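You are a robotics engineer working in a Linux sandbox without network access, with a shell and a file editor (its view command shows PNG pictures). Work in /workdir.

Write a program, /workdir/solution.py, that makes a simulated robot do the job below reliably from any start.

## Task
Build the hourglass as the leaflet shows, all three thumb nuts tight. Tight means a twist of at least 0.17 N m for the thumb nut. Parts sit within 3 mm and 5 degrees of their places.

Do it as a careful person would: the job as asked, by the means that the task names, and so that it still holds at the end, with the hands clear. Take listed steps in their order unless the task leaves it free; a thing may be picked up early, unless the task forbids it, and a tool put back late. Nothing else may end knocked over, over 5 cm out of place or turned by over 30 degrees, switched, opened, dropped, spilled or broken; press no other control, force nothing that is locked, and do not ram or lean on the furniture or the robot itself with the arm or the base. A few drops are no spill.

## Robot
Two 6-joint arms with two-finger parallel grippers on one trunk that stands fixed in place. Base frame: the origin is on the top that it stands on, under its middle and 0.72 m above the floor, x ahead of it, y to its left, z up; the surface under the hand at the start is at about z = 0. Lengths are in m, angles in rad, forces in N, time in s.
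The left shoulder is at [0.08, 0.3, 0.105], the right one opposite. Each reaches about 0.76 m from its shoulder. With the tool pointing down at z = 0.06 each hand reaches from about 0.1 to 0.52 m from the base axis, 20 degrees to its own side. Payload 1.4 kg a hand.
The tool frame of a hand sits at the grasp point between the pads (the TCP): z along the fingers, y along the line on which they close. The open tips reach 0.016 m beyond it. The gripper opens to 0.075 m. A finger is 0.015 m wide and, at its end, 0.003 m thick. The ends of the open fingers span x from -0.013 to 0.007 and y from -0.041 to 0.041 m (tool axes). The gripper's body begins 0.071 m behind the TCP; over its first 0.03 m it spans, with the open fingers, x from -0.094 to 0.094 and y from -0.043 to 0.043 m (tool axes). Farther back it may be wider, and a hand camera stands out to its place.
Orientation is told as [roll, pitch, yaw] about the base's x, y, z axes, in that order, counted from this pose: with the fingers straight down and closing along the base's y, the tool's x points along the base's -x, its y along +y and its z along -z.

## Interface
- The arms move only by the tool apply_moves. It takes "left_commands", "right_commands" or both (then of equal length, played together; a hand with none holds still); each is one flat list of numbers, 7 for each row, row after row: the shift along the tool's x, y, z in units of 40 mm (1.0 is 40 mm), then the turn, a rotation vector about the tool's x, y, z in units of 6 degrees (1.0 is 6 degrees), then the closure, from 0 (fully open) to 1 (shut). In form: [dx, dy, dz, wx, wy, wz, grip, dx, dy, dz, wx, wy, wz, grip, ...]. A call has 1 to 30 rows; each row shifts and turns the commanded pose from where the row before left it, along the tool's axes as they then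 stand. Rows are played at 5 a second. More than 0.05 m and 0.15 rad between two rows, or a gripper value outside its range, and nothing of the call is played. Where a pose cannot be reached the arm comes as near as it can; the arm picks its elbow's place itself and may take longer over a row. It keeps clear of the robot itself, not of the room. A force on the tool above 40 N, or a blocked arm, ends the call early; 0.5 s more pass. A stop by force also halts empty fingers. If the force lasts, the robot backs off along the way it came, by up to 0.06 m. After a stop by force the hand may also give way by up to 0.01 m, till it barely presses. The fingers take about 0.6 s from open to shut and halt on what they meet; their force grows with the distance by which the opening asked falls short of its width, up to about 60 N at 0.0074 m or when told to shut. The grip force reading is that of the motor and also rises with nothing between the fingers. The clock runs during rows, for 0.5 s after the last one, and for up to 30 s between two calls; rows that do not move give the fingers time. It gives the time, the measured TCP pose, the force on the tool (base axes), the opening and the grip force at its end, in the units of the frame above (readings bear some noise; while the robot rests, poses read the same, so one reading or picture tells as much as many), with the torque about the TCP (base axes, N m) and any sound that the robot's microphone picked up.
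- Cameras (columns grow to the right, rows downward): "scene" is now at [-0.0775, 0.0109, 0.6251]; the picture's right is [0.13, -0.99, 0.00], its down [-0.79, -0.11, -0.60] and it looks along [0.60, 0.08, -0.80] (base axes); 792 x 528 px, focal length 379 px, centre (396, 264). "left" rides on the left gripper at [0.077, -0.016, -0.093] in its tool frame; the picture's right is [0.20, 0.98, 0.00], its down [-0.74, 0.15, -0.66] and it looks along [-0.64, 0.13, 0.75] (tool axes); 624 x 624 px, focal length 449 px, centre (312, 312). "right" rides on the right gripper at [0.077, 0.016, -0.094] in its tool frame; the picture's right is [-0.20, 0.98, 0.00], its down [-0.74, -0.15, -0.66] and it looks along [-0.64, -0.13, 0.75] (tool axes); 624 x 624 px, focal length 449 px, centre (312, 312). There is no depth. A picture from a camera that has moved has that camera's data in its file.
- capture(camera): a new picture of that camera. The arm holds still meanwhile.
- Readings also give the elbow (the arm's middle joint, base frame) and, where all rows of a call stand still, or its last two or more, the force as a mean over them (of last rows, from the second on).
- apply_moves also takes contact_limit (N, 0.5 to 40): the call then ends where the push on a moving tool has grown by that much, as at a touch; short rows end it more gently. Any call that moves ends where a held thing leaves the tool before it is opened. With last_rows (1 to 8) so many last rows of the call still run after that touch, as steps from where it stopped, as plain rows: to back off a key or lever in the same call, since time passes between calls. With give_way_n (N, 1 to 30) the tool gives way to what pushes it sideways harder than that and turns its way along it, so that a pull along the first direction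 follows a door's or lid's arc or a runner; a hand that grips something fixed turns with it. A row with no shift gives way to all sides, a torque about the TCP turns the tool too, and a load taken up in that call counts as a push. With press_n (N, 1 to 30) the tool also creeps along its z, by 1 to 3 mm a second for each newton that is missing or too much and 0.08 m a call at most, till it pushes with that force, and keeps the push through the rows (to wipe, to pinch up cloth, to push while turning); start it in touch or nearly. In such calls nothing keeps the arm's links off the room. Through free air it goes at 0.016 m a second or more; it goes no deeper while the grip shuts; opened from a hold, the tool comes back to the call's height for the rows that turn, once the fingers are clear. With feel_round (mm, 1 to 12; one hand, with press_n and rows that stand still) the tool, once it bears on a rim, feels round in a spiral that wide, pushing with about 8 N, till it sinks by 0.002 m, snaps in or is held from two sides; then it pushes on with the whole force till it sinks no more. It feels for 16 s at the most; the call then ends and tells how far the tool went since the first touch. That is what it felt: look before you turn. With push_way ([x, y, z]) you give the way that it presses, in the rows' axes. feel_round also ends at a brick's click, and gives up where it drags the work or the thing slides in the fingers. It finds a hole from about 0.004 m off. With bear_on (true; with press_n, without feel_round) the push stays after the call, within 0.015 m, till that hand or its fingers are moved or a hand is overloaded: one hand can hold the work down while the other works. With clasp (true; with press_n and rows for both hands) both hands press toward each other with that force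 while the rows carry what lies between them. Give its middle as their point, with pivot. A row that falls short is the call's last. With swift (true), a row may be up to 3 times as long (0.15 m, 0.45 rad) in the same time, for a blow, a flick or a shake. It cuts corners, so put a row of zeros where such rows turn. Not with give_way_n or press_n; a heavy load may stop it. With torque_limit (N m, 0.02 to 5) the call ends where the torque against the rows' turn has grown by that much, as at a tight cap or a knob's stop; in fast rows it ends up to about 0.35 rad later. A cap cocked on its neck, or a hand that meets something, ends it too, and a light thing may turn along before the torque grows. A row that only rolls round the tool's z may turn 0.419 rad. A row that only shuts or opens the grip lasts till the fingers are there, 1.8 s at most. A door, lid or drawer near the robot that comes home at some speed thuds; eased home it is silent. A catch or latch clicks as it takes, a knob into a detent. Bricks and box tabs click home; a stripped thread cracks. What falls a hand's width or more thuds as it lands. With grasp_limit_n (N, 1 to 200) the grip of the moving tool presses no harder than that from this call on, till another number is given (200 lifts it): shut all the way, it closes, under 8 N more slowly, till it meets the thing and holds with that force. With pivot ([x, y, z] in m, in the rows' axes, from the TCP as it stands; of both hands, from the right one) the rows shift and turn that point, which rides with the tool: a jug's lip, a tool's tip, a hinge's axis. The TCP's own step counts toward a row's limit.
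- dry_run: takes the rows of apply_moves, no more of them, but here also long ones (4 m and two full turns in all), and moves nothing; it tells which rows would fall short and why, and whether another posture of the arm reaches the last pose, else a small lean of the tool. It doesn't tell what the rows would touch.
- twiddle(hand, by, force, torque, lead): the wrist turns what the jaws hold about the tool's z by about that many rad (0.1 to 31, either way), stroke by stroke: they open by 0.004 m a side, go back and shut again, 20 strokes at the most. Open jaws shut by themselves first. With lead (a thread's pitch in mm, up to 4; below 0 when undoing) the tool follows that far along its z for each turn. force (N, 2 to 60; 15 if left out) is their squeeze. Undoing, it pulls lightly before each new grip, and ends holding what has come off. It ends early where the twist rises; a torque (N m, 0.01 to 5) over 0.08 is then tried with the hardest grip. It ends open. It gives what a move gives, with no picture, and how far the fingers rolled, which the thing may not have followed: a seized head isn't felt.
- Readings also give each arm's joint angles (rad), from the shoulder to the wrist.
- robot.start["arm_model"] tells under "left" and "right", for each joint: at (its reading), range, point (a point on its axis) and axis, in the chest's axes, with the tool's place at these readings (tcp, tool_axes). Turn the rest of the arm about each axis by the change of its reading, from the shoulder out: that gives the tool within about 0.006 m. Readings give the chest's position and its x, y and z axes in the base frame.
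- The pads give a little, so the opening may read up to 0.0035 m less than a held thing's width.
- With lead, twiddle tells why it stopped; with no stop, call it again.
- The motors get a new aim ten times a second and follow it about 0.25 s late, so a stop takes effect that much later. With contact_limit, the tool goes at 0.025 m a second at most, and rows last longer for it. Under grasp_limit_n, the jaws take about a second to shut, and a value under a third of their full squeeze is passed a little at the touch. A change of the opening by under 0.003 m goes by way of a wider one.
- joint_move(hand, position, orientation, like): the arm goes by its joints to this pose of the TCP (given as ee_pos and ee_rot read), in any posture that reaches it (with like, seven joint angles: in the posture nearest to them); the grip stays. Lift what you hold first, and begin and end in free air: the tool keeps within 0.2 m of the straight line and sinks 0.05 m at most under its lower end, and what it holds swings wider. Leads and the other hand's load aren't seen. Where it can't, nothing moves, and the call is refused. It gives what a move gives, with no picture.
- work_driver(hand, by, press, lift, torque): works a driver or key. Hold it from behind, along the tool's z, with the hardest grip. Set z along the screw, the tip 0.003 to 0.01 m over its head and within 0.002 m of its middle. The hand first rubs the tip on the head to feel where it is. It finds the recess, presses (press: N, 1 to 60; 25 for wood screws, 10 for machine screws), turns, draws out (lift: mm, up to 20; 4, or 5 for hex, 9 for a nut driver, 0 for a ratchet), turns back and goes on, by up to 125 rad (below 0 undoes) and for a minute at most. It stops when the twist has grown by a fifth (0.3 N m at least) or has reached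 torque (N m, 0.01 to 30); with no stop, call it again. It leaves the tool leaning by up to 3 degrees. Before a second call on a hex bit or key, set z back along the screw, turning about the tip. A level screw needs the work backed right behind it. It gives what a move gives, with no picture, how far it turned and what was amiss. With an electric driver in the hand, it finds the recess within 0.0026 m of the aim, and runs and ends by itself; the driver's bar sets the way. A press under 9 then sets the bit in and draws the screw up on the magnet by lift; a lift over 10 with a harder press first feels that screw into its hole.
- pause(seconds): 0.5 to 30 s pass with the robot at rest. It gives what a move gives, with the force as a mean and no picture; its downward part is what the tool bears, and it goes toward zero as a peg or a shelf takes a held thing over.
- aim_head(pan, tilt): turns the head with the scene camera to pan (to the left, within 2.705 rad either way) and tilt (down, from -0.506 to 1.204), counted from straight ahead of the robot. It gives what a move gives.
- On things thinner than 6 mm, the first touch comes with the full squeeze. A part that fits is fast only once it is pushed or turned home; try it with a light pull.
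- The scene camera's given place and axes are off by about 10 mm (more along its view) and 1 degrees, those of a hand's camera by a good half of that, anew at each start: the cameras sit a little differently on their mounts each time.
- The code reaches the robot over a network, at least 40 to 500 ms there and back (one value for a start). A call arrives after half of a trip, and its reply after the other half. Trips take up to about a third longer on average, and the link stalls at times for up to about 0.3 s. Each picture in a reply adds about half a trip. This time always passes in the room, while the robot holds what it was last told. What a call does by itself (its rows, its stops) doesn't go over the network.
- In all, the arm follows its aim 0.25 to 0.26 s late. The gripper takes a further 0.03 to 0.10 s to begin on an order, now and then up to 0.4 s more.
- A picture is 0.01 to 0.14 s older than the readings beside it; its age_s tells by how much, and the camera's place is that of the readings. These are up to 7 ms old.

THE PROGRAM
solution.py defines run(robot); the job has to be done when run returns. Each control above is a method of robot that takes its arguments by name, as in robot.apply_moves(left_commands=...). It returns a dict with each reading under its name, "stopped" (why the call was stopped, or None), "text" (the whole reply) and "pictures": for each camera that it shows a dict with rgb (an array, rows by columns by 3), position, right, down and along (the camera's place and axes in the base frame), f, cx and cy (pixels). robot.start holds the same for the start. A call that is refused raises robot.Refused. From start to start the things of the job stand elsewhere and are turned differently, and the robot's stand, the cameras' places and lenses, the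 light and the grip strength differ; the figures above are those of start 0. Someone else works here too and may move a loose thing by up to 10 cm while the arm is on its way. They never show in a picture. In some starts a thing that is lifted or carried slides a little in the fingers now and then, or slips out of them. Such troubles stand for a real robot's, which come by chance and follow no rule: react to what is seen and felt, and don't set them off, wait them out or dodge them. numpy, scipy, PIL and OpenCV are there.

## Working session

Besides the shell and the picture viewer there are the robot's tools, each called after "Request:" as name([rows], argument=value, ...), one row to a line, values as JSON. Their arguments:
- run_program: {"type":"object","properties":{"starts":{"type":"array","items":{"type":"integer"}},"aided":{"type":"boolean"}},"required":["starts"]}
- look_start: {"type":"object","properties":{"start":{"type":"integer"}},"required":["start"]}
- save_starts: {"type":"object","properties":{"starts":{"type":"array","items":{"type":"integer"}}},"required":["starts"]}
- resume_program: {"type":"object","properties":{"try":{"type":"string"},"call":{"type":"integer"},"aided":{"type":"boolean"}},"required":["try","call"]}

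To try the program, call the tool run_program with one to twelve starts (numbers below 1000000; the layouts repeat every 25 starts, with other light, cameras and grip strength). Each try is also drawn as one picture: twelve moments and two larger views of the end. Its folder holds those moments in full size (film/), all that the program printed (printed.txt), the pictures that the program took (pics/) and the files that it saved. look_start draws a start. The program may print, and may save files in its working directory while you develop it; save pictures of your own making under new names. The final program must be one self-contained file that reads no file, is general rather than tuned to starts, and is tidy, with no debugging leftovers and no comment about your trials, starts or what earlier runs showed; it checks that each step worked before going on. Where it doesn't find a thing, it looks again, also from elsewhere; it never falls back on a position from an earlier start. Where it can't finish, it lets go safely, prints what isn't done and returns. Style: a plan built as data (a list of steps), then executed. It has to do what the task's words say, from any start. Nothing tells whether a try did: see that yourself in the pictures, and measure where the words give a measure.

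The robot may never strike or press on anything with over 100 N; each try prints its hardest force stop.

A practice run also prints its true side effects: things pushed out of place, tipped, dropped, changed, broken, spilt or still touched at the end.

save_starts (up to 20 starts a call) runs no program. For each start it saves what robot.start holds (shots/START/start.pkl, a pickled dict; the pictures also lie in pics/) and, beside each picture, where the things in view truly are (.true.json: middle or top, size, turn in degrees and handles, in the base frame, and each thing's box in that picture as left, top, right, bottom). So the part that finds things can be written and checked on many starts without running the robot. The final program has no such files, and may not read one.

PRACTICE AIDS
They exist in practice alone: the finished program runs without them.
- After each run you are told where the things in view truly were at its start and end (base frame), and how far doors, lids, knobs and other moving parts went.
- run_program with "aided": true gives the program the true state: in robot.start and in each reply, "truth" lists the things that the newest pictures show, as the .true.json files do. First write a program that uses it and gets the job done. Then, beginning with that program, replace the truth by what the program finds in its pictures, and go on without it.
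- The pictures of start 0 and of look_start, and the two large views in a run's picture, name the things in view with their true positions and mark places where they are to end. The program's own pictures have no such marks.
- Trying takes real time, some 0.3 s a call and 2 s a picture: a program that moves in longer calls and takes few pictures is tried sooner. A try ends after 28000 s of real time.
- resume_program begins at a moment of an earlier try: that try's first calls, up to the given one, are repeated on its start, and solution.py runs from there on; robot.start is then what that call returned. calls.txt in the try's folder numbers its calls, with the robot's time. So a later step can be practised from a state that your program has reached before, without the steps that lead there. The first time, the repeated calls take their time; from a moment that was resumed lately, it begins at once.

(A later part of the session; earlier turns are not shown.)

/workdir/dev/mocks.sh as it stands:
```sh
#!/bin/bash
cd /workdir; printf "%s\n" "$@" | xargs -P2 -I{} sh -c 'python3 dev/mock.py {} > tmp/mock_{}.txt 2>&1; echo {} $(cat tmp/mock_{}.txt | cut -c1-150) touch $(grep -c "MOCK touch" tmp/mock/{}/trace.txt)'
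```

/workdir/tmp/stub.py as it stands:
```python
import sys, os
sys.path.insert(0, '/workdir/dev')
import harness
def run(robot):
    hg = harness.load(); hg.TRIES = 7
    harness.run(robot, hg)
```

```bash
cd /workdir; cat src/92_skills.py src/95_plan.py
```

```text
# ------------------------------------------------------------------ skills

LINE_UP_GAP = 4.5 * MM
# Where to aim when a part has not gone on, along and across the camera's view.
SECOND_TRIES = np.array([(0, 0), (1, 0), (-1, 0), (2, 0), (-2, 0), (0.5, 1), (0.5, -1), (-1, 1),
                         (-1, -1), (3, 0), (-3, 0), (2, 1), (2, -1)]) * MM
TIGHT = 0.17   # N m
LIGHT_GRIP, HARD_GRIP = 20, 58   # N


class Builder:
    """The skills that the steps of the plan call on."""

    def __init__(self, robot):
        self.world = World(robot)
        self.movers = {side: Mover(self.world, arm) for side, arm in self.world.arms.items()}
        self.scout = Scout(self.world, self.movers)
        self.grip = None

    def holder(self):
        return next((mover for mover in self.movers.values() if mover.arm.held), None)

    def lift_hands(self, _):
        self.scout.lift_hands()

    def survey(self, _):
        self.scout.survey()

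    # Taking hold

    def fetch(self, seat):
        """Ends with a part in a hand, held so that it can be fitted; gives that hand's mover."""
        for _ in range(5):
            mover = self.holder() or self.pick_up(seat)
            if self.grip.fits and np.isfinite(self.landing(mover, seat).cost):
                return mover
            self.grip.penalty += self.grip.fits
            places = Places(self.world, mover.arm.held)
            self.set_down(mover, places, places.onward(seat)[1])
        raise Trouble(f"the {seat.shape.name} can't be brought into a grip that serves")

    def spare_parts(self, shape):
        """The parts to choose from; one that lies amiss on the foot comes before all others."""
        world = self.world
        if not world.loose(shape):
            self.scout.search(shape)
        return [part for part in world.loose(shape) if part.parent is world.foot] or world.loose(shape)

    def pick_up(self, seat):
        world, parts = self.world, self.spare_parts(seat.shape)
        for margin, by_table in itertools.product((SCENERY_MARGIN, 0.0, -10 * MM), (False, True)):
            with world.keeping_from_scenery(margin):
                pick = choose_pick(world, parts, seat, by_table)
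                if np.isfinite(pick.cost):
                    mover = self.movers[pick.arm.side]
                    self.take(mover, pick.part, pick.grip, pick.approach)
                    return mover
        place, eyes = parts[0].middle, []
        for _ in range(2):
            self.scout.view(self.scout.nearest(place), place, 0.25, parts[0], eyes)
            self.scout.comb(SEARCH_ORDER)
        raise Trouble(f"no {seat.shape.name} can be taken as it lies")

    def take(self, mover, part, grip, approach):
        world, arm = self.world, mover.arm
        self.scout.ready(mover)
        if not part.found:
            raise Trouble(f"the {part.shape.name} was not where it had been seen")
        mover.travel(approach.postures[0], grip.opening)
        tool = turn(Z, approach.spin) @ grip.tool
        for height in (18 * MM, 0.0):
            self.sight(mover, part)
            room = Room(world, arm, grip.opening, touched=[part])
            way = shift(z=np.linspace(height + 20 * MM, 0, 4)) @ part.pose @ tool
            postures, spare = arm.solve(way)
            if (spare.min() < 0 or room.clearance(postures).min() < -2 * MM
                    or norm((way[0, :3, 3] - arm.pose[:3, 3])[:2]) > 15 * MM):
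                raise Trouble(f"the {part.shape.name} lies otherwise than it seemed")
            goal = shift(z=height) @ part.pose @ tool
            mover.glide(shift(z=1.5 * MM) @ goal, GENTLE if height else SLOW)
            mover.settle(goal, goal[:3, 3], tolerance(2.5, 2 + height / 4, 5, 8))
        world.look(arm.side, [part])
        goal = part.pose @ tool
        mover.settle(goal, goal[:3, 3], tolerance(1.6, 1.2, 4, 6))
        mover.shut(grip.force)
        if abs(arm.gap - grip.width) > 5 * MM:
            mover.open_to(grip.opening)
            part.loosen(3 * part.leeway())
            raise Trouble(f"the fingers did not close on the {part.shape.name}")
        lift = 40 * MM
        if part.parent is world.foot and part.shape in (COLLAR, COLUMN, TOP):
            lift = ROD_TOP + 12 * MM - part.local[2, 3]
        if part.parent is world.base:
            part.taken_from = part.pose
        self.note_hold(arm, part, inverse(tool))
        self.grip = grip
        mover.glide(shift(z=lift) @ arm.pose, GENTLE / 2)
        self.check_hold(mover)

    @staticmethod
    def note_hold(arm, part, meant):
        """The jaws have centred the part between them and squared it to their pads."""
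        part.attach(arm)
        part.loosen(part.leeway() * [0.5, 12, 0.5, 4, 0.7, 4])
        square = np.r_[0, 0, 0, unit(cross(part.local[:3, 2], np.eye(3)[Y]))]
        centred = twist_about(PAD - part.local[:3, 3])[Y]
        part.measure(arm, meant, np.outer(square, square) / DEG ** 2
                     + np.outer(centred, centred) / (0.5 * MM) ** 2)
        arm.held = part

    def sight(self, mover, part):
        """Makes sure with the hand's camera that a loose part is still there."""
        world = self.world
        world.look(mover.arm.side)
        if not world.sees(part):
            back = mover.arm.joints
            self.scout.view(mover, part.middle, 0.25, part)
            if world.sees(part):
                mover.travel(back)
        if not world.sees(part):
            place = part.middle
            world.forget(part)
            self.scout.comb([part.shape], [part.shape], around=place)
            if not part.found:
                mover.withdraw()
                self.scout.search(part.shape, place)
            raise Trouble(f"the {part.shape.name} was not where it had been seen")
        self.scout.comb(SEARCH_ORDER)

    def has_slipped(self, arm):
        return arm.held and arm.gap < self.grip.width / 2 + 2 * MM

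    def check_hold(self, mover, others=None):
        """Makes sure that the part is still in the fingers, and sees how it sits in them."""
        arm, part = mover.arm, mover.arm.held
        if self.has_slipped(arm):
            raise Trouble(f"the {part.shape.name} has slipped out of the fingers")
        part.loosen(0.1 * part.leeway())
        self.world.look(arm.side, others and [*others, part])

    def set_down(self, mover, places, onward=0.0):
        """Puts the held part on the table, at the place from which it is best to go on."""
        world, arm, part = self.world, mover.arm, mover.arm.held
        costs = places.reaching(arm, part.local, self.grip.opening) + np.reshape(onward, (-1, 1))
        if np.isinf(costs.min(initial=np.inf)):
            raise Trouble(f"there is no place to set the {part.shape.name} down")
        place = places.poses[np.unravel_index(costs.argmin(), costs.shape)]
        mover.travel(arm.solve(shift(z=HOVER) @ place @ inverse(part.local))[0])
        for height in (10 * MM, 0.0):
            self.check_hold(mover)
            goal = shift(z=height) @ place @ inverse(part.local)
            mover.glide(shift(z=2 * MM) @ goal, GENTLE / 2)
            mover.settle(goal, place[:3, 3], tolerance(6, 1 + height / 4, 2, 20))
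        mover.open_to(self.grip.opening)
        arm.held = None
        place[:2, 3] = part.pose[:2, 3]
        part.put(world.base, place, doubt(4, 0.3, 0.3, 6))
        mover.withdraw()
        self.scout.view(mover, part.middle, 0.25, part)
        self.sight(mover, part)

    # Putting in place

    def place_of(self, seat):
        """The seat's pose, in line with the part that it mates with."""
        pose = self.world.foot.pose @ seat.pose
        for mate in self.world.assembly():
            if mate.shape is seat.mate:
                pose[:2, 3] = (mate.pose @ shift(z=mate.shape.height))[:2, 3]
        return pose

    def landing(self, mover, seat):
        arm, part = mover.arm, mover.arm.held
        return cheapest(seat_approaches(self.world, arm, part, part.local, arm.gap + 8 * MM, seat,
                                        seat_spins(part.shape), -0.02))

    def bring(self, mover, seat):
        """Carries the held part to the seat and lowers it there."""
        world, part = self.world, mover.arm.held
        approach, foot_was = self.landing(mover, seat), world.foot.pose
        mover.travel(approach.postures[0])
        self.check_hold(mover)
        if not world.sees_assembly():
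            self.scout.glance(world.foot.middle)
        moved = (world.foot.pose - foot_was) @ seat.pose
        if world.foot.misses and not world.sees_assembly() or norm(moved[:3, 3]) > 8 * MM:
            self.scout.comb([FOOT])
            raise Trouble("the foot is not where it had been seen")

        def tools(way, place):
            shifts = shift(*world.foot.pose[:3, :3] @ np.reshape(way, (-1, 3)).T)
            return shifts @ place @ turn(Z, approach.spin) @ inverse(part.local)

        over = seat.entry + LINE_UP_GAP
        before = approach.way[approach.way[:, 2] > over + 3 * MM]
        mover.glide(tools(np.vstack([before, UP * (over + MM)]), self.place_of(seat)), GENTLE / 2)
        if seat.entry:
            self.enter(mover, seat, approach.spin)
        if seat.shape is NUT:
            return
        end, place = approach.way[-1] + UP * MM, world.foot.pose @ seat.pose
        if seat.mate:
            goal = tools(UP * self.height_over(part, seat), place)[0]
            mover.settle(goal, part.pose[:3, 3], tolerance(0.7, 2, 2, 20))
        if self.height_over(part, seat) > end[2] + 1.5 * MM:
            mover.glide(tools(end, place), GENTLE / 2, free=False)

    def height_over(self, part, seat):
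        return (part.pose - self.place_of(seat))[2, 3]

    def enter(self, mover, seat, spin):
        """Lines the part up over its rod or hole and dips it, until it goes on."""
        arm, part = mover.arm, mover.arm.held

        def sink(depth, pace):
            """Lowers it by the shoulder alone; gives how far it is below the entry."""
            way = self.height_over(part, seat) - seat.entry + depth
            mover.follow(arm.joints + [[0, way / fall, 0, 0, 0, 0]], pace, free=False)
            return seat.entry - self.height_over(part, seat)

        enough = 3.5 * MM if seat.shape is NUT else 6 * MM
        for aside in SECOND_TRIES:
            fall = self.line_up(mover, seat, spin, aside)
            for depth, least in np.array([(6, 1.0), (10, 3.0), (13, 6.0)]) * MM:
                sunk = sink(depth, SLOW / 2)
                part.loosen(part.leeway() * [0.1, 0.1, 0.2, 0.1, 0.35, 0.1])
                LOG('dip', aside, depth, sunk, mover.lag())
                if sunk > enough and self.is_on(mover, seat, enough - 1.5 * MM):
                    if not seat.mate:
                        self.note_threaded(part, seat)
                    return
                if not least < sunk < enough:
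                    break
            sink(-LINE_UP_GAP - MM, SLOW)
            mover.refresh()
        raise Trouble(f"the {part.shape.name} doesn't go on")

    def is_on(self, mover, seat, depth):
        """Looks whether the held part has gone on so deep, and not slid in the fingers or past."""
        self.check_hold(mover, self.world.assembly())
        off = (mover.arm.held.pose - self.place_of(seat))[:3, 3]
        LOG('is_on', off * 1000, (seat.entry - off[2]) * 1000)
        return off[2] < seat.entry - depth and norm(off[:2]) < 5 * MM

    def note_threaded(self, part, seat):
        """A part on its rods can't be far from their line."""
        pose = part.pose_in(self.world.foot)
        pose[:2, 3] = seat.pose[:2, 3]
        part.measure(self.world.foot, pose, np.diag([1, 1, 0, 0, 0, 0]) / (0.7 * MM) ** 2)

    def line_up(self, mover, seat, spin, aside):
        """Puts the part on the arc by which the shoulder alone will lower it into place.

        Gives how far it falls for each radian of the shoulder.
        """
        world, arm, part = self.world, mover.arm, mover.arm.held
        for enough in (1.2, 1.3, 1.5, 1.8, 2.2, 3.0, np.inf):
            self.check_hold(mover, world.assembly())
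            mouth = shift(z=seat.entry) @ self.place_of(seat) @ turn(Z, spin)
            arc = (twist_about(mouth[:3, 3]) @ arm.twists)[:3, 1]
            view = unit((mouth - arm.camera.pose)[:3, 3] * [1, 1, 0])
            goal = shift(*arc / arc[2] * LINE_UP_GAP + aside @ [view, cross(UP, view)]) @ mouth
            along_arc = np.eye(6)
            along_arc[:2, 2] = -arc[:2] / arc[2]
            scale = tolerance(0.4, 2, 4, 0.5 if part.shape is TOP else 15) @ along_arc
            LOG('line', norm(scale @ twist_to(goal, part.pose)), (scale @ twist_to(goal, part.pose)).round(1))
            if norm(scale @ twist_to(goal, part.pose)) < enough:
                return -arc[2]
            if lean(inverse(goal) @ part.pose) > 3 * DEG:
                mover.glide(shift(z=2 * MM) @ goal @ inverse(part.local), SLOW)
            mover.settle(goal @ inverse(part.local), goal[:3, 3], scale)

    def release(self, mover, seat):
        """Lets the part go where it is; it should come to rest on the seat."""
        world, part = self.world, mover.arm.held
        mover.open_to(min(self.grip.width + 12 * MM, self.grip.opening))
        self.suppose_seated(mover.arm, seat)
        mover.withdraw()
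        return part

    def suppose_seated(self, arm, seat):
        """The part has left the hand over the seat."""
        part, foot = arm.held, self.world.foot
        was, arm.held = part.pose_in(foot), None
        rest = turn(Z, heading(was[:3, 0]))
        rest[:3, 3] = *was[:2, 3], NUT_START if seat.shape is NUT else seat.pose[2, 3]
        threaded = seat.shape in (COLLAR, COLUMN, TOP, NUT)
        if threaded:
            rest[:2, 3] = seat.pose[:2, 3]
        part.put(foot, rest, doubt(0.7 if threaded else 1.2, 1.5, 1.2, 1))

    def locate(self, part, seat=None):
        """Looks at a part on the foot; from elsewhere too, unless it is seen on its seat."""
        world, mover = self.world, self.scout.nearest(part.middle)
        eyes, seen = [mover.arm.camera.pose[:3, 3]], False
        world.look(mover.arm.side)
        for tries_left in reversed(range(4)):
            seen |= world.sees(part)
            if seen and (seat is None or self.sits(part, seat)):
                return
            if tries_left:
                self.scout.view(mover, part.middle, 0.2, part, eyes)
        if seen:
            raise Trouble(f"the {part.shape.name} doesn't sit right")
        place = part.middle
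        world.forget(part)
        self.scout.search(part.shape, place)
        raise Trouble(f"the {part.shape.name} has not stayed in its place")

    @staticmethod
    def sits(part, seat):
        off = twist_to(part.local, seat.pose)
        slack = NUT_START - NUT_LEVEL if part.shape is NUT else 0
        return (norm(off[:2]) < 3.5 * MM and -2.5 * MM < off[2] < 2.5 * MM + slack
                and lean(part.local) < 4 * DEG)

    def occupant(self, seat):
        """The part that is thought to be on the seat, if any."""
        return next((part for part in self.world.all_of(seat.shape)
                     if part.found and part.parent is self.world.foot and self.sits(part, seat)), None)

    def fit(self, seat):
        """Fetches a part, puts it on its seat and checks it there."""
        part = self.occupant(seat)
        if part is None:
            mover = self.fetch(seat)
            self.bring(mover, seat)
            part = self.release(mover, seat)
        self.locate(part, seat)
        part.fitted = True
        return part

    # The cork ring in the recess

    def slide_in(self, seat):
        """Sets a cork ring down on the foot and slides it into the recess.

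        The hand is too wide to hold the ring over the recess, between the rods.
        """
        world = self.world
        ring = next((cork for cork in world.loose(CORK) if cork.parent is world.foot), None)
        if ring is None:
            gap = min((in_gap(rod) for rod in RODS), key=self.cost_of_gap)
            mover = self.fetch(gap)
            self.bring(mover, gap)
            ring = self.release(mover, gap)
        for _ in range(8):
            self.locate(ring)
            if self.sits(ring, seat):
                ring.fitted = True
                return
            self.push(ring, self.place_of(seat)[:3, 3])
        raise Trouble("the cork ring doesn't drop into the recess")

    def cost_of_gap(self, gap):
        """How hard it is to set a cork ring down in this gap and to push it on from there."""
        world, mover = self.world, self.holder()
        cost = min(pushes(world, arm, world.foot, self.place_of(gap)[:3, 3], world.foot.middle)[0]
                   for arm in world.arms.values())
        if mover:
            return cost + min(self.landing(mover, gap).cost, 50)
        return cost + min(choose_pick(world, self.spare_parts(CORK), gap).cost, 50)

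    def push(self, ring, goal):
        """Pushes a ring on the foot a stretch toward the goal."""
        world, start = self.world, ring.pose[:3, 3]
        options = {mover: pushes(world, mover.arm, ring, start, goal)
                   for mover in self.movers.values()}
        mover = min(options, key=lambda mover: options[mover][0])
        cost, tool = options[mover]
        if np.isinf(cost):
            raise Trouble("the fingers can't get behind the cork ring")
        self.scout.ready(mover)
        arm, way, left = mover.arm, unit((goal - start) * [1, 1, 0]), norm((goal - start)[:2])
        length = left + 4 * MM if left < 20 * MM else min(left - 12 * MM, 21 * MM)
        behind = shift(*-4 * MM * way) @ tool
        off = twist_to(behind, arm.pose)
        if norm(off[:3]) > 15 * MM or norm(off[3:]) > 0.15:
            mover.withdraw()
            above = shift(*-10 * MM * way + 18 * MM * UP) @ behind
            mover.travel(arm.solve(above)[0], 0.0)
            world.look(arm.side)
        mover.glide(shift(z=MM) @ behind, SLOW)
        mover.settle(behind, behind[:3, 3], tolerance(1.0, 1.0, 4, 4))
        mover.glide(shift(*length * way) @ tool, SLOW / 2)
        moved = np.clip(dot((arm.pose - tool)[:3, 3], way), 0, left)
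        rest = shift(*moved * way) @ ring.pose
        rest[2, 3] = RECESS_FLOOR + 2 * MM if left - moved < 4 * MM else FOOT_HEIGHT
        ring.put(world.foot, inverse(world.foot.pose) @ shift(*rest[:3, 3]),
                 doubt(2.5, 2.5, 4) if left - moved < 8 * MM else doubt(2.5, 0.3, 0.3))
        mover.glide(shift(*-4 * MM * way) @ arm.pose, SLOW)

    # The marble top

    def cover(self, seat):
        """Puts the top on the rods, and presses it down if it hangs on the upper cork ring."""
        top = self.world.top
        if not self.occupant(seat):
            mover = self.fetch(seat)
            self.bring(mover, seat)
            self.release(mover, seat)
        for _ in range(2):
            self.locate(top)
            if self.height_over(top, seat) < 1.5 * MM and lean(top.local) < 1.5 * DEG:
                break
            self.press_down(top)
        self.locate(top, seat)
        top.fitted = True

    def press_down(self, top):
        arm, tool = choose_press(self.world, top)
        mover = self.movers[arm.side]
        self.scout.ready(mover)
        mover.travel(arm.solve(shift(z=25 * MM) @ tool)[0], 0.0)
        rubbing = shift(*(circle(6) * 2 * MM - 14 * MM * UP).T) @ tool
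        mover.glide([tool, *rubbing, shift(z=25 * MM) @ tool], SLOW, free=False)
        for part in [top, *self.world.all_of(CORK), self.world.bulb]:
            part.loosen(2 * part.leeway())

    # The thumb nuts

    def screw_on(self, seat):
        """Sets a thumb nut on its rod and turns it down with a light grip, which then slips."""
        nut, turned_low, stops = self.fit(seat), 0.0, 0
        for mover, tools in self.holds(nut, seat, LIGHT_GRIP, turns=9):
            stopped = self.wring(mover, tools, GENTLE, torque_limit=0.22)
            if nut.local[2, 3] < NUT_LEVEL + 3 * MM:
                low = nut.local[2, 3] < NUT_LEVEL + 1.5 * MM
                turned_low += len(tools) * STROKE_STEP * (1 + low)
                stops += stopped * (1 + low)
                if stops > 1 or turned_low > 4 * 2 * np.pi:
                    break
        self.leave(nut, seat)

    def tighten(self, seat):
        """Turns a nut with a hard grip, a little at a time, until it is well over tight.

        Either the motors read such a twist for several steps, or the hourglass begins
        to turn on the table, which takes about 0.3 N m.
        """
        world, nut = self.world, self.fit(seat)
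        foot_was, excess = world.foot.pose, 0.0
        for mover, tools in self.holds(nut, seat, HARD_GRIP, turns=3):
            for tool in tools[1::2]:
                self.wring(mover, tool, SLOW / 2)
                excess = max(0.0, excess + mover.twist() - TIGHT)
                world.foot.loosen(twist_about((world.foot.pose - nut.pose)[:3, 3]) * doubt(0.5, 0, 0, 2))
                world.look(mover.arm.side, [world.top] + world.assembly())
                LOG('tight', mover.twist(), excess, np.degrees(twist_to(world.foot.pose, foot_was)[5]), mover.lag() * STIFFNESS)
                if excess > 0.25 or twist_to(world.foot.pose, foot_was)[5] < -4 * DEG:
                    return self.leave(nut, seat)

    def holds(self, nut, seat, force, turns):
        """Takes a new hold of a nut for each stroke.

        Yields the mover, and the tool's poses that turn the nut clockwise from there.
        """
        world = self.world
        arm, grip, spins = choose_stroke(world, nut)
        mover = self.movers[arm.side]
        self.scout.ready(mover)

        def tools(spins, lift=0.0):
            place = (world.foot.pose @ seat.pose)[:2, 3]
            return shift(*place, max(nut.pose[2, 3], NUT_LEVEL) + lift) @ turn(Z, spins) @ grip.tool

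        postures, spare = arm.solve(tools(spins, 30 * MM))
        mover.travel(postures[(spare + 0.1 * spins).argmax()], grip.opening)
        for _ in range(int(turns * 2 * np.pi / (spins[0] - spins[-1]))):
            turned = wrap(spins[0] - heading(arm.pose[:3, 1]) + np.pi / 2 - 2) + 2
            mover.refresh()
            mover.glide(tools(spins[0] - np.linspace(turned, 0, 12)[1:], 4 * MM), FAST)
            nut.loosen(doubt(0.1, 0.4, 0.2))
            world.foot.loosen(0.3 * world.foot.leeway())
            world.look(arm.side, [world.foot, world.top, nut])
            if world.top.misses > 1:
                raise Trouble("the hourglass is not where it had been seen")
            mover.glide(tools(spins[0]), SLOW)
            mover.settle(tools(spins[0]), nut.middle, tolerance(1.2, 1.2, 4, 8))
            mover.shut(force)
            if abs(arm.gap - grip.width) > 4 * MM:
                mover.open_to(grip.opening)
                raise Trouble("the fingers did not close on the thumb nut")
            yield mover, tools(spins[1:], -0.5 * MM)
            LOG('stroke', nut.local[2, 3], mover.twist(), arm.gap)
            mover.open_to(grip.opening)
        raise Trouble("the thumb nut doesn't come to a stop")

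    @staticmethod
    def wring(mover, tools, pace, **options):
        """Turns the hand on a nut; gives whether the nut has stopped it."""
        try:
            mover.glide(tools, pace, free=False, **options)
        except Stopped as stop:
            if "torque" not in str(stop) and "left the tool" not in str(stop):
                raise
            return "torque" in str(stop)
        return False

    def leave(self, nut, seat):
        self.scout.at_work.open_to(STROKE_GRIPS[0].opening)
        self.scout.at_work.withdraw()
        self.locate(nut, seat)

    # When something has gone wrong

    def recover(self, seat):
        """Gets the hands out of the way, and finds what has slipped from them or been moved."""
        world, lost = self.world, None
        for mover in self.movers.values():
            arm, part = mover.arm, mover.arm.held
            over_seat = part and world.foot.found and norm(
                (part.pose - self.place_of(seat))[:2, 3]) < 4 * MM
            if self.has_slipped(arm) and over_seat:
                self.suppose_seated(arm, seat)
            elif self.has_slipped(arm):
                arm.held, lost = None, (part.shape, part.middle)
                world.forget(part)
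            elif over_seat and self.height_over(part, seat) < seat.entry + 10 * MM:
                rise = seat.entry + 12 * MM - self.height_over(part, seat)
                mover.glide(shift(z=rise) @ arm.pose, SLOW, free=False)
            if not arm.held and mover.closure == 1:
                mover.open_to(arm.gap + 14 * MM)
            if mover not in self.scout.parked:
                mover.withdraw()
        if lost:
            self.scout.search(*lost)
        if self.scout.calibrated and not world.foot.found:
            self.scout.search(FOOT)
        elif self.scout.calibrated and (world.foot.misses or world.top.fitted and world.top.misses):
            self.scout.view(self.scout.at_work, world.foot.middle, 0.3, world.foot)
            self.scout.glance(world.foot.middle)

    def let_go(self):
        """Sets down what is held and folds the arms away."""
        mover = self.holder()
        if mover:
            with contextlib.suppress(Trouble):
                self.set_down(mover, Places(self.world, mover.arm.held))
        for mover in self.movers.values():
            with contextlib.suppress(Trouble):
                self.scout.park(mover)
# -------------------------------------------------------------------- plan

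TRIES = 9


@dataclass
class Step:
    title: str
    skill: object
    seat: Seat = None


def for_each_rod(title, skill, shape, level):
    return [Step(f"{title} {rod + 1}", skill, on_rod(shape, rod, level)) for rod in range(3)]


PLAN = [
    Step("lift the hands clear", Builder.lift_hands),
    Step("find the parts", Builder.survey),
    Step("lay a cork ring in the foot's recess", Builder.slide_in,
         between_rods(CORK, RECESS_FLOOR, 5 * MM)),
    Step("stand the bulb in the ring", Builder.fit,
         between_rods(BULB, BULB_LEVEL, 11 * MM, mate=CORK)),
    Step("put the other cork ring on the bulb", Builder.fit,
         from_above(CORK, 0, 0, UPPER_RING_LEVEL, 10 * MM, mate=BULB)),
    *for_each_rod("put a collar on rod", Builder.fit, COLLAR, FOOT_HEIGHT),
    *for_each_rod("put a column on rod", Builder.fit, COLUMN, COLUMN_LEVEL),
    Step("put the marble top on", Builder.cover,
         from_above(TOP, 0, 0, TOP_LEVEL, ROD_TOP - TOP_LEVEL)),
    *for_each_rod("screw a thumb nut onto rod", Builder.screw_on, NUT, NUT_LEVEL),
    *for_each_rod("tighten the thumb nut on rod", Builder.tighten, NUT, NUT_LEVEL),
]


def attempt(builder, step):
    """Does the step, again after a trouble; raises the last trouble if no try works."""
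    for tries_left in reversed(range(TRIES)):
        try:
            return step.skill(builder, step.seat)
        except Trouble as trouble:
            if not tries_left:
                raise
            print(f"  {trouble}; trying again")
            with contextlib.suppress(Trouble):
                builder.recover(step.seat)


def run(robot):
    builder, pending = Builder(robot), list(PLAN)
    try:
        while pending:
            attempt(builder, pending[0])
            pending.pop(0)
        print("The hourglass is built.")
    except (Trouble, robot.Refused) as trouble:
        print(f"Stopped: {trouble}. Not done: {'; '.join(step.title for step in pending)}.")
    builder.let_go()
```

```bash
cd /workdir; cp -r src tmp/src_021; cp tmp/stub.py solution.py; cat src/82_motion.py src/60_arm.py
```

```text
# ------------------------------------------------------------------ motion

FRICTION = np.array([0.006, 0.013, 0.014, 0.017, 0.013, 0.012])   # as a lag, rad
STIFFNESS = np.array([80, 80, 80, 10, 10, 10])
STEP_SCATTER = np.array([0.002, 0.0022, 0.0028, 0.0022, 0.002, 0.0013])
LEAST_STEP = 0.0015
ROW_UNITS = np.repeat([40 * MM, 6 * DEG], 3)
JOINT_SETS = np.array(list(itertools.product((False, True), repeat=6))[1:])
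FAST, GENTLE, SLOW = 42 * MM, 22 * MM, 7 * MM   # for each row


class Mover:
    """Drives one arm. Its joints are soft and stick, so each is aimed beyond its goal."""

    def __init__(self, world, arm):
        self.world, self.robot, self.arm = world, world.robot, arm
        self.aims = arm.motors.copy()
        self.ways = np.zeros(6, int)                            # how each joint last moved
        self.lags = np.array([0 * FRICTION, FRICTION, -FRICTION])   # indexed by way
        self.closure = 1 - min(arm.gap / FULL_GAP, 1)
        self.reading = None
        self.calls = 0   # since the aims were last set outright

    def room(self, gap=None, straddling=False):
        held = self.arm.held
        return Room(self.world, self.arm, gap or self.arm.gap, held and (held, held.local),
                    straddling=straddling)

    def play(self, aims, **options):
        """Sends the motors' aims, one for each row."""
        arm, steps = self.arm, [self.aims]
        for aim in aims:
            whole = twist_to(arm.tool_at(aim), arm.tool_at(steps[-1]))
            count = int(max(norm(whole[:3]) / 0.045, norm(whole[3:]) / 0.135)) + 1
            steps += list(np.linspace(steps[-1], aim, count + 1)[1:])
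        for chunk in np.array_split(steps[1:], (len(steps) + 28) // 30):
            tools = arm.tool_at(np.vstack([self.aims, chunk]))
            rows = [[*twist_to(step, np.eye(4)) / ROW_UNITS, self.closure]
                    for step in inverse(tools[:-1]) @ tools[1:]]
            commands = {arm.side + "_commands": np.ravel(rows).tolist()}
            if sweep(self.aims, chunk).max() > 30 * MM or arm.guard_gaps(chunk).min() < 10 * MM:
                self.rehearse(commands, chunk)
            self.reading, self.aims = self.robot.apply_moves(**commands, **options), chunk[-1]
            arm.read(self.reading)
            self.calls += 1
            if self.reading["stopped"] or "out of reach" in self.reading["text"]:
                why = self.reading["stopped"] or "out of reach"
                self.aims = arm.motors.copy()
                self.restart()
                raise Stopped(f"the {arm.side} arm was stopped: {why}")

    def rehearse(self, commands, aims):
        """Asks the robot whether it can play these rows."""
        answer = self.robot.dry_run(**commands).get(self.arm.side + " hand would fall short")
        first = re.search(r"row (\d+)", str(answer))
        if first:
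            arm = self.arm
            arm.barred.append(aims[int(first[1]) - 1] + arm.joints - arm.motors)
            raise Barred(f"the {arm.side} arm can't go the way that was planned")

    def restart(self):
        """Makes the place where the hand is its aim."""
        side, motors = self.arm.side, self.arm.solve(self.arm.told_pose(self.reading))[0]
        with contextlib.suppress(self.robot.Refused):
            self.arm.read(self.robot.joint_move(
                hand=side, position=list(self.reading[side + "_ee_pos"]),
                orientation=list(self.reading[side + "_ee_rot"]),
                like=list(self.reading[side + "_joint angles"])))
            self.aims, self.ways, self.calls = motors, np.zeros(6, int), 0

    def refresh(self):
        """The sum of many rows drifts from the robot's own; a restart now and then ends that."""
        if self.calls > 30 and not self.is_laden():
            self.restart()

    def is_laden(self):
        return self.arm.held is not None and self.arm.held.shape.mass > 0.1

    def sag(self, joints):
        return self.arm.load_torques(joints) / STIFFNESS

    def lag(self):
        """How far each joint is aimed beyond where it is, apart from the load's weight."""
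        return self.aims + self.sag(self.arm.joints) - self.arm.motors

    def twist(self):
        """The clockwise torque about the vertical that the hand is read to exert."""
        return self.reading[self.arm.side + "_ft_torque"][Z]

    def follow(self, postures, pace=GENTLE, free=True, **options):
        """Moves through true postures at a pace, or a pace for each posture."""
        postures = np.vstack([self.arm.joints, postures])
        lengths = np.r_[0, np.cumsum(norm(np.diff(postures, axis=0) * LEVERS) + 1e-9)]
        paces = np.broadcast_to(pace, len(postures) - 1)
        aims, reached, moved, mark = [], postures[0], np.zeros(6, bool), 0.0
        before = self.arm.motors
        while mark < lengths[-1]:
            ahead = (lengths[1:] >= mark) & (lengths[:-1] <= mark + 50 * MM)
            mark += min(paces[ahead].min(), 10 * MM + mark, 3 * MM + 0.55 * (lengths[-1] - mark))
            joints = np.array([np.interp(mark, lengths, column) for column in postures.T])
            change = joints - reached
            going = (abs(change) > LEAST_STEP) | (moved & (change * self.ways > 0))
            self.ways = np.where(going, np.sign(change).astype(int), self.ways)
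            reached, moved = np.where(going, joints, reached), moved | going
            aim = self.arm.motors_for(reached) + self.lags[self.ways, range(6)] - self.sag(reached)
            aims.append(np.clip(np.where(moved, aim, self.aims), LOWEST, HIGHEST))
        self.play(aims + aims[-1:], **options)
        if free:
            went = (self.arm.motors - before) * self.ways > LEAST_STEP
            self.learn_lags(self.ways * went, self.lag())

    def learn_lags(self, ways, lags):
        """Takes in how far short of their aims the joints stopped that went these ways."""
        lags = np.clip(lags, (ways - 1.2) * FRICTION, (ways + 1.2) * FRICTION)
        self.lags[ways, range(6)] += 0.5 * (lags - self.lags[ways, range(6)])

    def travel(self, goal, gap=None):
        """Goes to a posture by a way that keeps clear of everything, with the jaws set so."""
        arm = self.arm
        gap = arm.gap if gap is None else gap
        widest = max(gap, arm.gap)
        if not arm.held and self.room(widest).clearance(arm.joints) < 6 * MM:
            self.withdraw(widest)
        if abs(gap - arm.gap) > 2 * MM:
            if self.room(widest).clearance(arm.joints) < 0:
                raise Trouble("there is no room to move the fingers")
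            self.open_to(gap)
        self.refresh()
        fastest = GENTLE if self.is_laden() else FAST
        for last in (False, False, False, True):
            room = self.room()
            postures = room.route(arm.joints, goal)
            paces = np.clip(SLOW + 0.8 * room.clearance(postures), SLOW, fastest)
            try:
                return self.follow(postures, paces)
            except Barred:
                if last or self.room().clearance(goal) < 0:
                    raise

    def glide(self, tools, pace=GENTLE, free=True, **options):
        """Moves the tool along straight lines through these poses."""
        poses = [self.arm.pose]
        for tool in np.reshape(tools, (-1, 4, 4)):
            whole = twist_to(tool, poses[-1])
            count = int(norm(whole[:3]) / (15 * MM) + norm(whole[3:]) / 0.1) + 1
            poses += list(nudge(poses[-1], np.linspace(0, 1, count + 1)[1:, None] * whole))
        postures, spare = self.arm.solve(np.array(poses[1:]))
        if spare.min() < -0.01:
            raise Trouble("the hand can't go straight on from here")
        self.follow(postures, pace, free, **options)

    def withdraw(self, gap=None):
        """Draws the hand straight out of a tight spot, to where it has room for this gap."""
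        back = -self.arm.pose[:3, 2]
        level = unit(back * [1, 1, 0])
        ways = unit(np.array([UP, back, UP + back, level + 0.2 * UP, level + UP]))
        lengths = np.arange(5, 200, 10) * MM
        tools = shift(*(ways[:, None] * lengths[:, None]).T).swapaxes(0, 1) @ self.arm.pose
        postures, spare = self.arm.solve(tools)
        clear = self.room(straddling=True).clearance(postures)
        costs = np.cumsum(np.where(spare > 0.02, np.exp(-clear / (4 * MM)) + 0.1, np.inf), 1)
        costs += 30 * np.exp(-self.room(gap).clearance(postures) / (10 * MM))
        way, end = np.unravel_index(costs.argmin(), costs.shape)
        if np.isfinite(costs[way, end]):
            self.follow(postures[way, :end + 1], GENTLE * 0.7)

    def rise(self, height=0.29):
        """Lifts the hand straight up; it must lean outward to get so high."""
        start, postures = self.arm.pose, []
        outward = turn(Z, self.arm.joints[0])
        leans = outward @ turn(Y, -np.arange(0, 1.2, 0.01)) @ inverse(outward)
        for z in np.linspace(start[2, 3], height, 12)[1:]:
            tools = leans @ start
            tools[:, :3, 3] = *start[:2, 3], z
            joints, spare = self.arm.solve(tools)
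            postures.append(joints[(spare > 0.04).argmax()])
        self.follow(np.array(postures))

    def settle(self, goal, point, scale):
        """Brings the tool to the goal by nudging as few joints as will do.

        The scale maps an error, as a twist about the point, to one that is small
        enough below 1. Gives whether it became so. Between the nudges each joint is
        aimed where it is, so that its friction holds it.
        """
        arm, scale = self.arm, scale @ twist_about(point)
        for _ in range(7):
            error = scale @ twist_about(-arm.pose[:3, 3]) @ twist_to(goal, arm.pose)
            if norm(error) < 1:
                return True
            steps, before = self.best_steps(scale @ arm.twists, error), arm.motors
            ways, self.ways = np.sign(steps).astype(int), np.zeros(6, int)
            self.lags[0] = (self.lags[1] + self.lags[-1]) / 2
            wanted = before + steps - self.sag(arm.joints)
            push = wanted + self.lags[ways, range(6)]
            self.play(np.clip(4 * [push] + [wanted + self.lags[0]], LOWEST, HIGHEST))
            self.learn_lags(ways, push + self.sag(arm.joints) - arm.motors)
        return False

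    @staticmethod
    def best_steps(effects, error):
        """Steps that undo the error, counting what each joint adds by stopping inexactly."""
        columns = effects * JOINT_SETS[:, None]
        rows = np.swapaxes(columns, 1, 2)
        steps = np.linalg.solve(rows @ columns + np.eye(6) / 0.05 ** 2, rows @ error[:, None])
        left = error - (columns @ steps)[..., 0]
        scatter = STEP_SCATTER * norm(rows)
        return steps[(dot(left, left) + dot(scatter, scatter)).argmin(), :, 0]

    def shut(self, force):
        self.closure = 1.0
        self.play([self.aims] * 2, grasp_limit_n=force)

    def open_to(self, gap):
        self.closure = 1 - min(gap / FULL_GAP, 1)
        self.play([self.aims])


def tolerance(across, up, tilt, spin):
    """A scale for Mover.settle, from mm and degrees."""
    return np.diag(1 / doubt(across, up, tilt, spin))
# -------------------------------------------------------------------- arms

CAMERA_AXES = np.array([[0.203, 0.9792, 0], [-0.7384, 0.1531, -0.6567], [-0.6431, 0.1332, 0.7541]])
CAMERA_PLACES = {"left": (0.0773, -0.0161, -0.094), "right": (0.0775, 0.016, -0.0925)}
CAMERA_BODY = Solid.box((-0.016, 0.016), (-0.016, 0.016), (-0.026, 0.002))
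BASES = {"left": np.array([0.06, 0.3, 0.0]), "right": np.array([0.06, -0.3, 0.0])}
# The robot keeps its hand, as if open, out of boxes about its base and links: centre, half sizes.
GUARD_BOXES = np.array([[(0, 0, 0), (36, 103, 53)], [(8, 0, 91), (44, 33, 29)],
                        [(2, 0, 136), (37, 18, 161)]]) * MM
HAND_SECTIONS = np.array([(15, -9, 6, 43), (-14, -29, 7, 44), (-59, -96, 5, 63), (-91, -92, -3, 58)])
GUARDED_HAND = np.array([(x, side * y, z) for ends in zip(HAND_SECTIONS, HAND_SECTIONS[1:])
                         for z, least, most, y in np.linspace(*ends, 3)
                         for x in np.linspace(least, most, 3) for side in (-1, 0, 1)]) * MM
LINK_MASSES = [(1, 1.3, (0, 0, UPPER_ARM / 2)), (2, 1.0, (0, 0, FOREARM / 2)),
               (3, 0.45, (0, 0, WRIST / 2)), (5, 0.9, (0.008, 0, 0.06))]
POSE_NOISE = np.repeat([0.2, 1.1], 3)   # of the tool's pose, for each radian of the joints'
OFFSET_DOUBT = np.array([1.5, 1.8, 2.0, 2.2, 2.0, 2.5]) * DEG
SLACK_DOUBT = np.array([0.1, 0.12, 0.15, 0.2, 0.15, 0.2]) * DEG
FLEX = np.array([0, 0.05, 0.2, 0.3, 0.2, 0]) * DEG    # per N m
FLEX_DOUBT = np.array([0, 0.08, 0.25, 0.5, 0.4, 0.4]) * DEG


def orthonormal(matrix):
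    left, _, right = np.linalg.svd(matrix)
    return left @ right


def camera_pose(position, axes):
    pose = shift(*position)
    pose[:3, :3] = orthonormal(np.array(axes, float).T)
    return pose


def camera_mount(side):
    """The pose that a hand's camera is meant to have in the tool's frame."""
    sign = 1 if side == "left" else -1
    return camera_pose(CAMERA_PLACES[side], CAMERA_AXES * [1, sign, 1] * [[sign], [1], [1]])


class Arm(Posed):
    """An arm: what its motors read, where it truly is, and what it was last told.

    A true joint angle is the motor's plus a fixed offset, a slack that changes
    with the posture, and a flex that grows with the weight on the joint.
    """

    def __init__(self, estimate, side, reading):
        self.estimate, self.side = estimate, side
        self.sign = 1 if side == "left" else -1
        self.base = BASES[side]
        self.errors = np.array([np.zeros(6), np.zeros(6), FLEX])
        self.slot = estimate.enrol(self, np.r_[OFFSET_DOUBT, SLACK_DOUBT, FLEX_DOUBT])
        self.mount = camera_mount(side)
        self.camera = Frame(self, self.mount, doubt(5.5, 5.5, 0.45, 0.45))
        self.tips = Frame(self, np.eye(4), np.zeros(6))
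        self.knows_tips = False
        self.held = self.motors = None
        self.barred = []    # postures that the robot has declined
        self.read(reading)

    def tool_at(self, joints):
        return link_frames(self.base, joints)[..., TOOL, :, :]

    def solve(self, tools):
        """The joints for tool poses, and their room to the nearest limit (below 0: no way)."""
        joints, stretch = solve_joints(self.base, tools)
        motors = joints - self.errors[0]
        return joints, np.minimum(np.minimum(motors - LOWEST, HIGHEST - motors).min(-1), stretch)

    def told_pose(self, reading):
        roll, pitch, yaw = reading[self.side + "_ee_rot"]
        return (shift(*reading[self.side + "_ee_pos"])
                @ turn(Z, yaw) @ turn(Y, pitch) @ turn(X, roll) @ POINT_DOWN)

    def read(self, reading):
        """Takes in the joint angles and the tool's pose, each of which has noise of its own."""
        self.gap = reading[self.side + "_finger_gap"]
        motors = np.delete(reading[self.side + "_joint angles"], 2)
        motors[4] -= np.pi / 2
        motors[[0, 4, 5]] *= -self.sign
        tool = self.tool_at(motors)
        rows = twist_about(tool[:3, 3]) @ joint_twists(self.base, motors)
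        motors += rows.T @ np.linalg.solve(rows @ rows.T + np.diag(POSE_NOISE ** 2),
                                           twist_to(self.told_pose(reading), tool))
        if self.motors is not None:
            keep = np.exp(-norm(motors - self.motors) / 0.8 - 0.002)
            self.estimate.loosen(slice(self.slot.start + 6, self.slot.start + 12),
                                 SLACK_DOUBT * np.sqrt(1 - keep ** 2), keep)
            self.errors[1] *= keep
        self.motors = motors
        self.torques = self.weight_torques(motors) + self.load_torques(motors)
        self.correct(np.zeros(18))

    def torques_of(self, joints, masses):
        frames, twists = link_frames(self.base, joints), joint_twists(self.base, joints)
        torques = np.zeros(6)
        for link, mass, centre in masses:
            point = (frames[link] @ shift(*centre))[:3, 3]
            torques[:link + 1] -= 9.81 * mass * (twist_about(point) @ twists)[2, :link + 1]
        return torques

    def weight_torques(self, joints):
        return self.torques_of(joints, LINK_MASSES)

    def load_torques(self, joints):
        if self.held is None:
            return np.zeros(6)
        centre = (self.held.local @ shift(z=min(self.held.shape.height / 2, 0.05)))[:3, 3]
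        return self.torques_of(joints, [(TOOL, self.held.shape.mass, centre)])

    def motors_for(self, joints):
        """The motor angles that give these true joint angles."""
        offset, slack, flex = self.errors
        return joints - offset - slack - flex * (self.weight_torques(joints)
                                                 + self.load_torques(joints))

    def correct(self, step):
        self.errors += step.reshape(3, 6)
        offset, slack, flex = self.errors
        self.joints = self.motors + offset + slack + flex * self.torques
        self.frames = link_frames(self.base, self.joints)
        self.pose = self.frames[TOOL]
        self.twists = joint_twists(self.base, self.joints)

    def jacobian(self):
        rows = np.zeros((6, len(self.estimate.covariance)))
        rows[:, self.slot] = np.c_[self.twists, self.twists, self.twists * self.torques]
        return rows

    def body(self, gap):
        """Its solids as (name, link, pose on the link, solid)."""
        parts = [("link", link, np.eye(4), solid) for link, solid in LINKS]
        parts += [("palm", TOOL, np.eye(4), solid) for solid in (PALM, MOTOR)]
        parts.append(("camera", TOOL, self.camera.local, CAMERA_BODY))
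        parts.append(("camera", TOOL, shift(0, self.mount[1, 3] / 2, 0), CAMERA_STALK))
        for side in (1, -1):
            aside = shift(y=side * gap / 2)
            parts += [("tip", TOOL, aside, FINGERTIPS[side]),
                      ("finger", TOOL, aside, FINGER_ROOTS[side])]
        return parts

    def guard_gaps(self, motors):
        """For each posture, how far the hand is from where the robot doesn't let it go."""
        frames = link_frames(self.base, motors)
        points = np.vstack([GUARDED_HAND, carry(self.mount, CAMERA_BODY.corners)])
        zones = [(shift(*base), GUARD_BOXES[0]) for base in BASES.values()]
        zones += [(frames[:, link], GUARD_BOXES[link + 1]) for link in (0, 1)]
        gaps = np.ones(len(motors))
        for frame, (centre, halves) in zones:
            tools = shift(*-centre) @ inverse(frame) @ frames[:, TOOL]
            near = norm(np.maximum(abs(tools[:, :3, 3]) - halves, 0)) < 0.2
            beyond = abs(carry(tools[near], points)) - halves
            distances = norm(np.maximum(beyond, 0)) + np.minimum(beyond.max(-1), 0)
            gaps[near] = np.minimum(gaps[near], distances.min(1))
        return gaps - 5 * MM

    def balls(self):
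        """Roughly the room that it takes, for the other arm."""
        knots = np.vstack([self.base, self.frames[[1, 2, 3, 5], :3, 3],
                           carry(self.pose, np.array([[-CRANK, 0, -0.07], [0, 0, -0.03]]))])
        centres = np.vstack([np.linspace(a, b, 6) for a, b in zip(knots, knots[1:])]
                            + [self.camera.pose[:3, 3]])
        return np.c_[centres, np.full(len(centres), 0.07)]
```

```bash
cd /workdir; time timeout 560 dev/mocks.sh 1 9
```

```text
9 The hourglass is built. step 17 calls 1189 t 1823 cpu 244 retries 0 touch 0
1 The hourglass is built. step 17 calls 1110 t 1868 cpu 253 retries 0 touch 0
real	4m17.774s
user	8m15.930s
sys	0m1.072s
```

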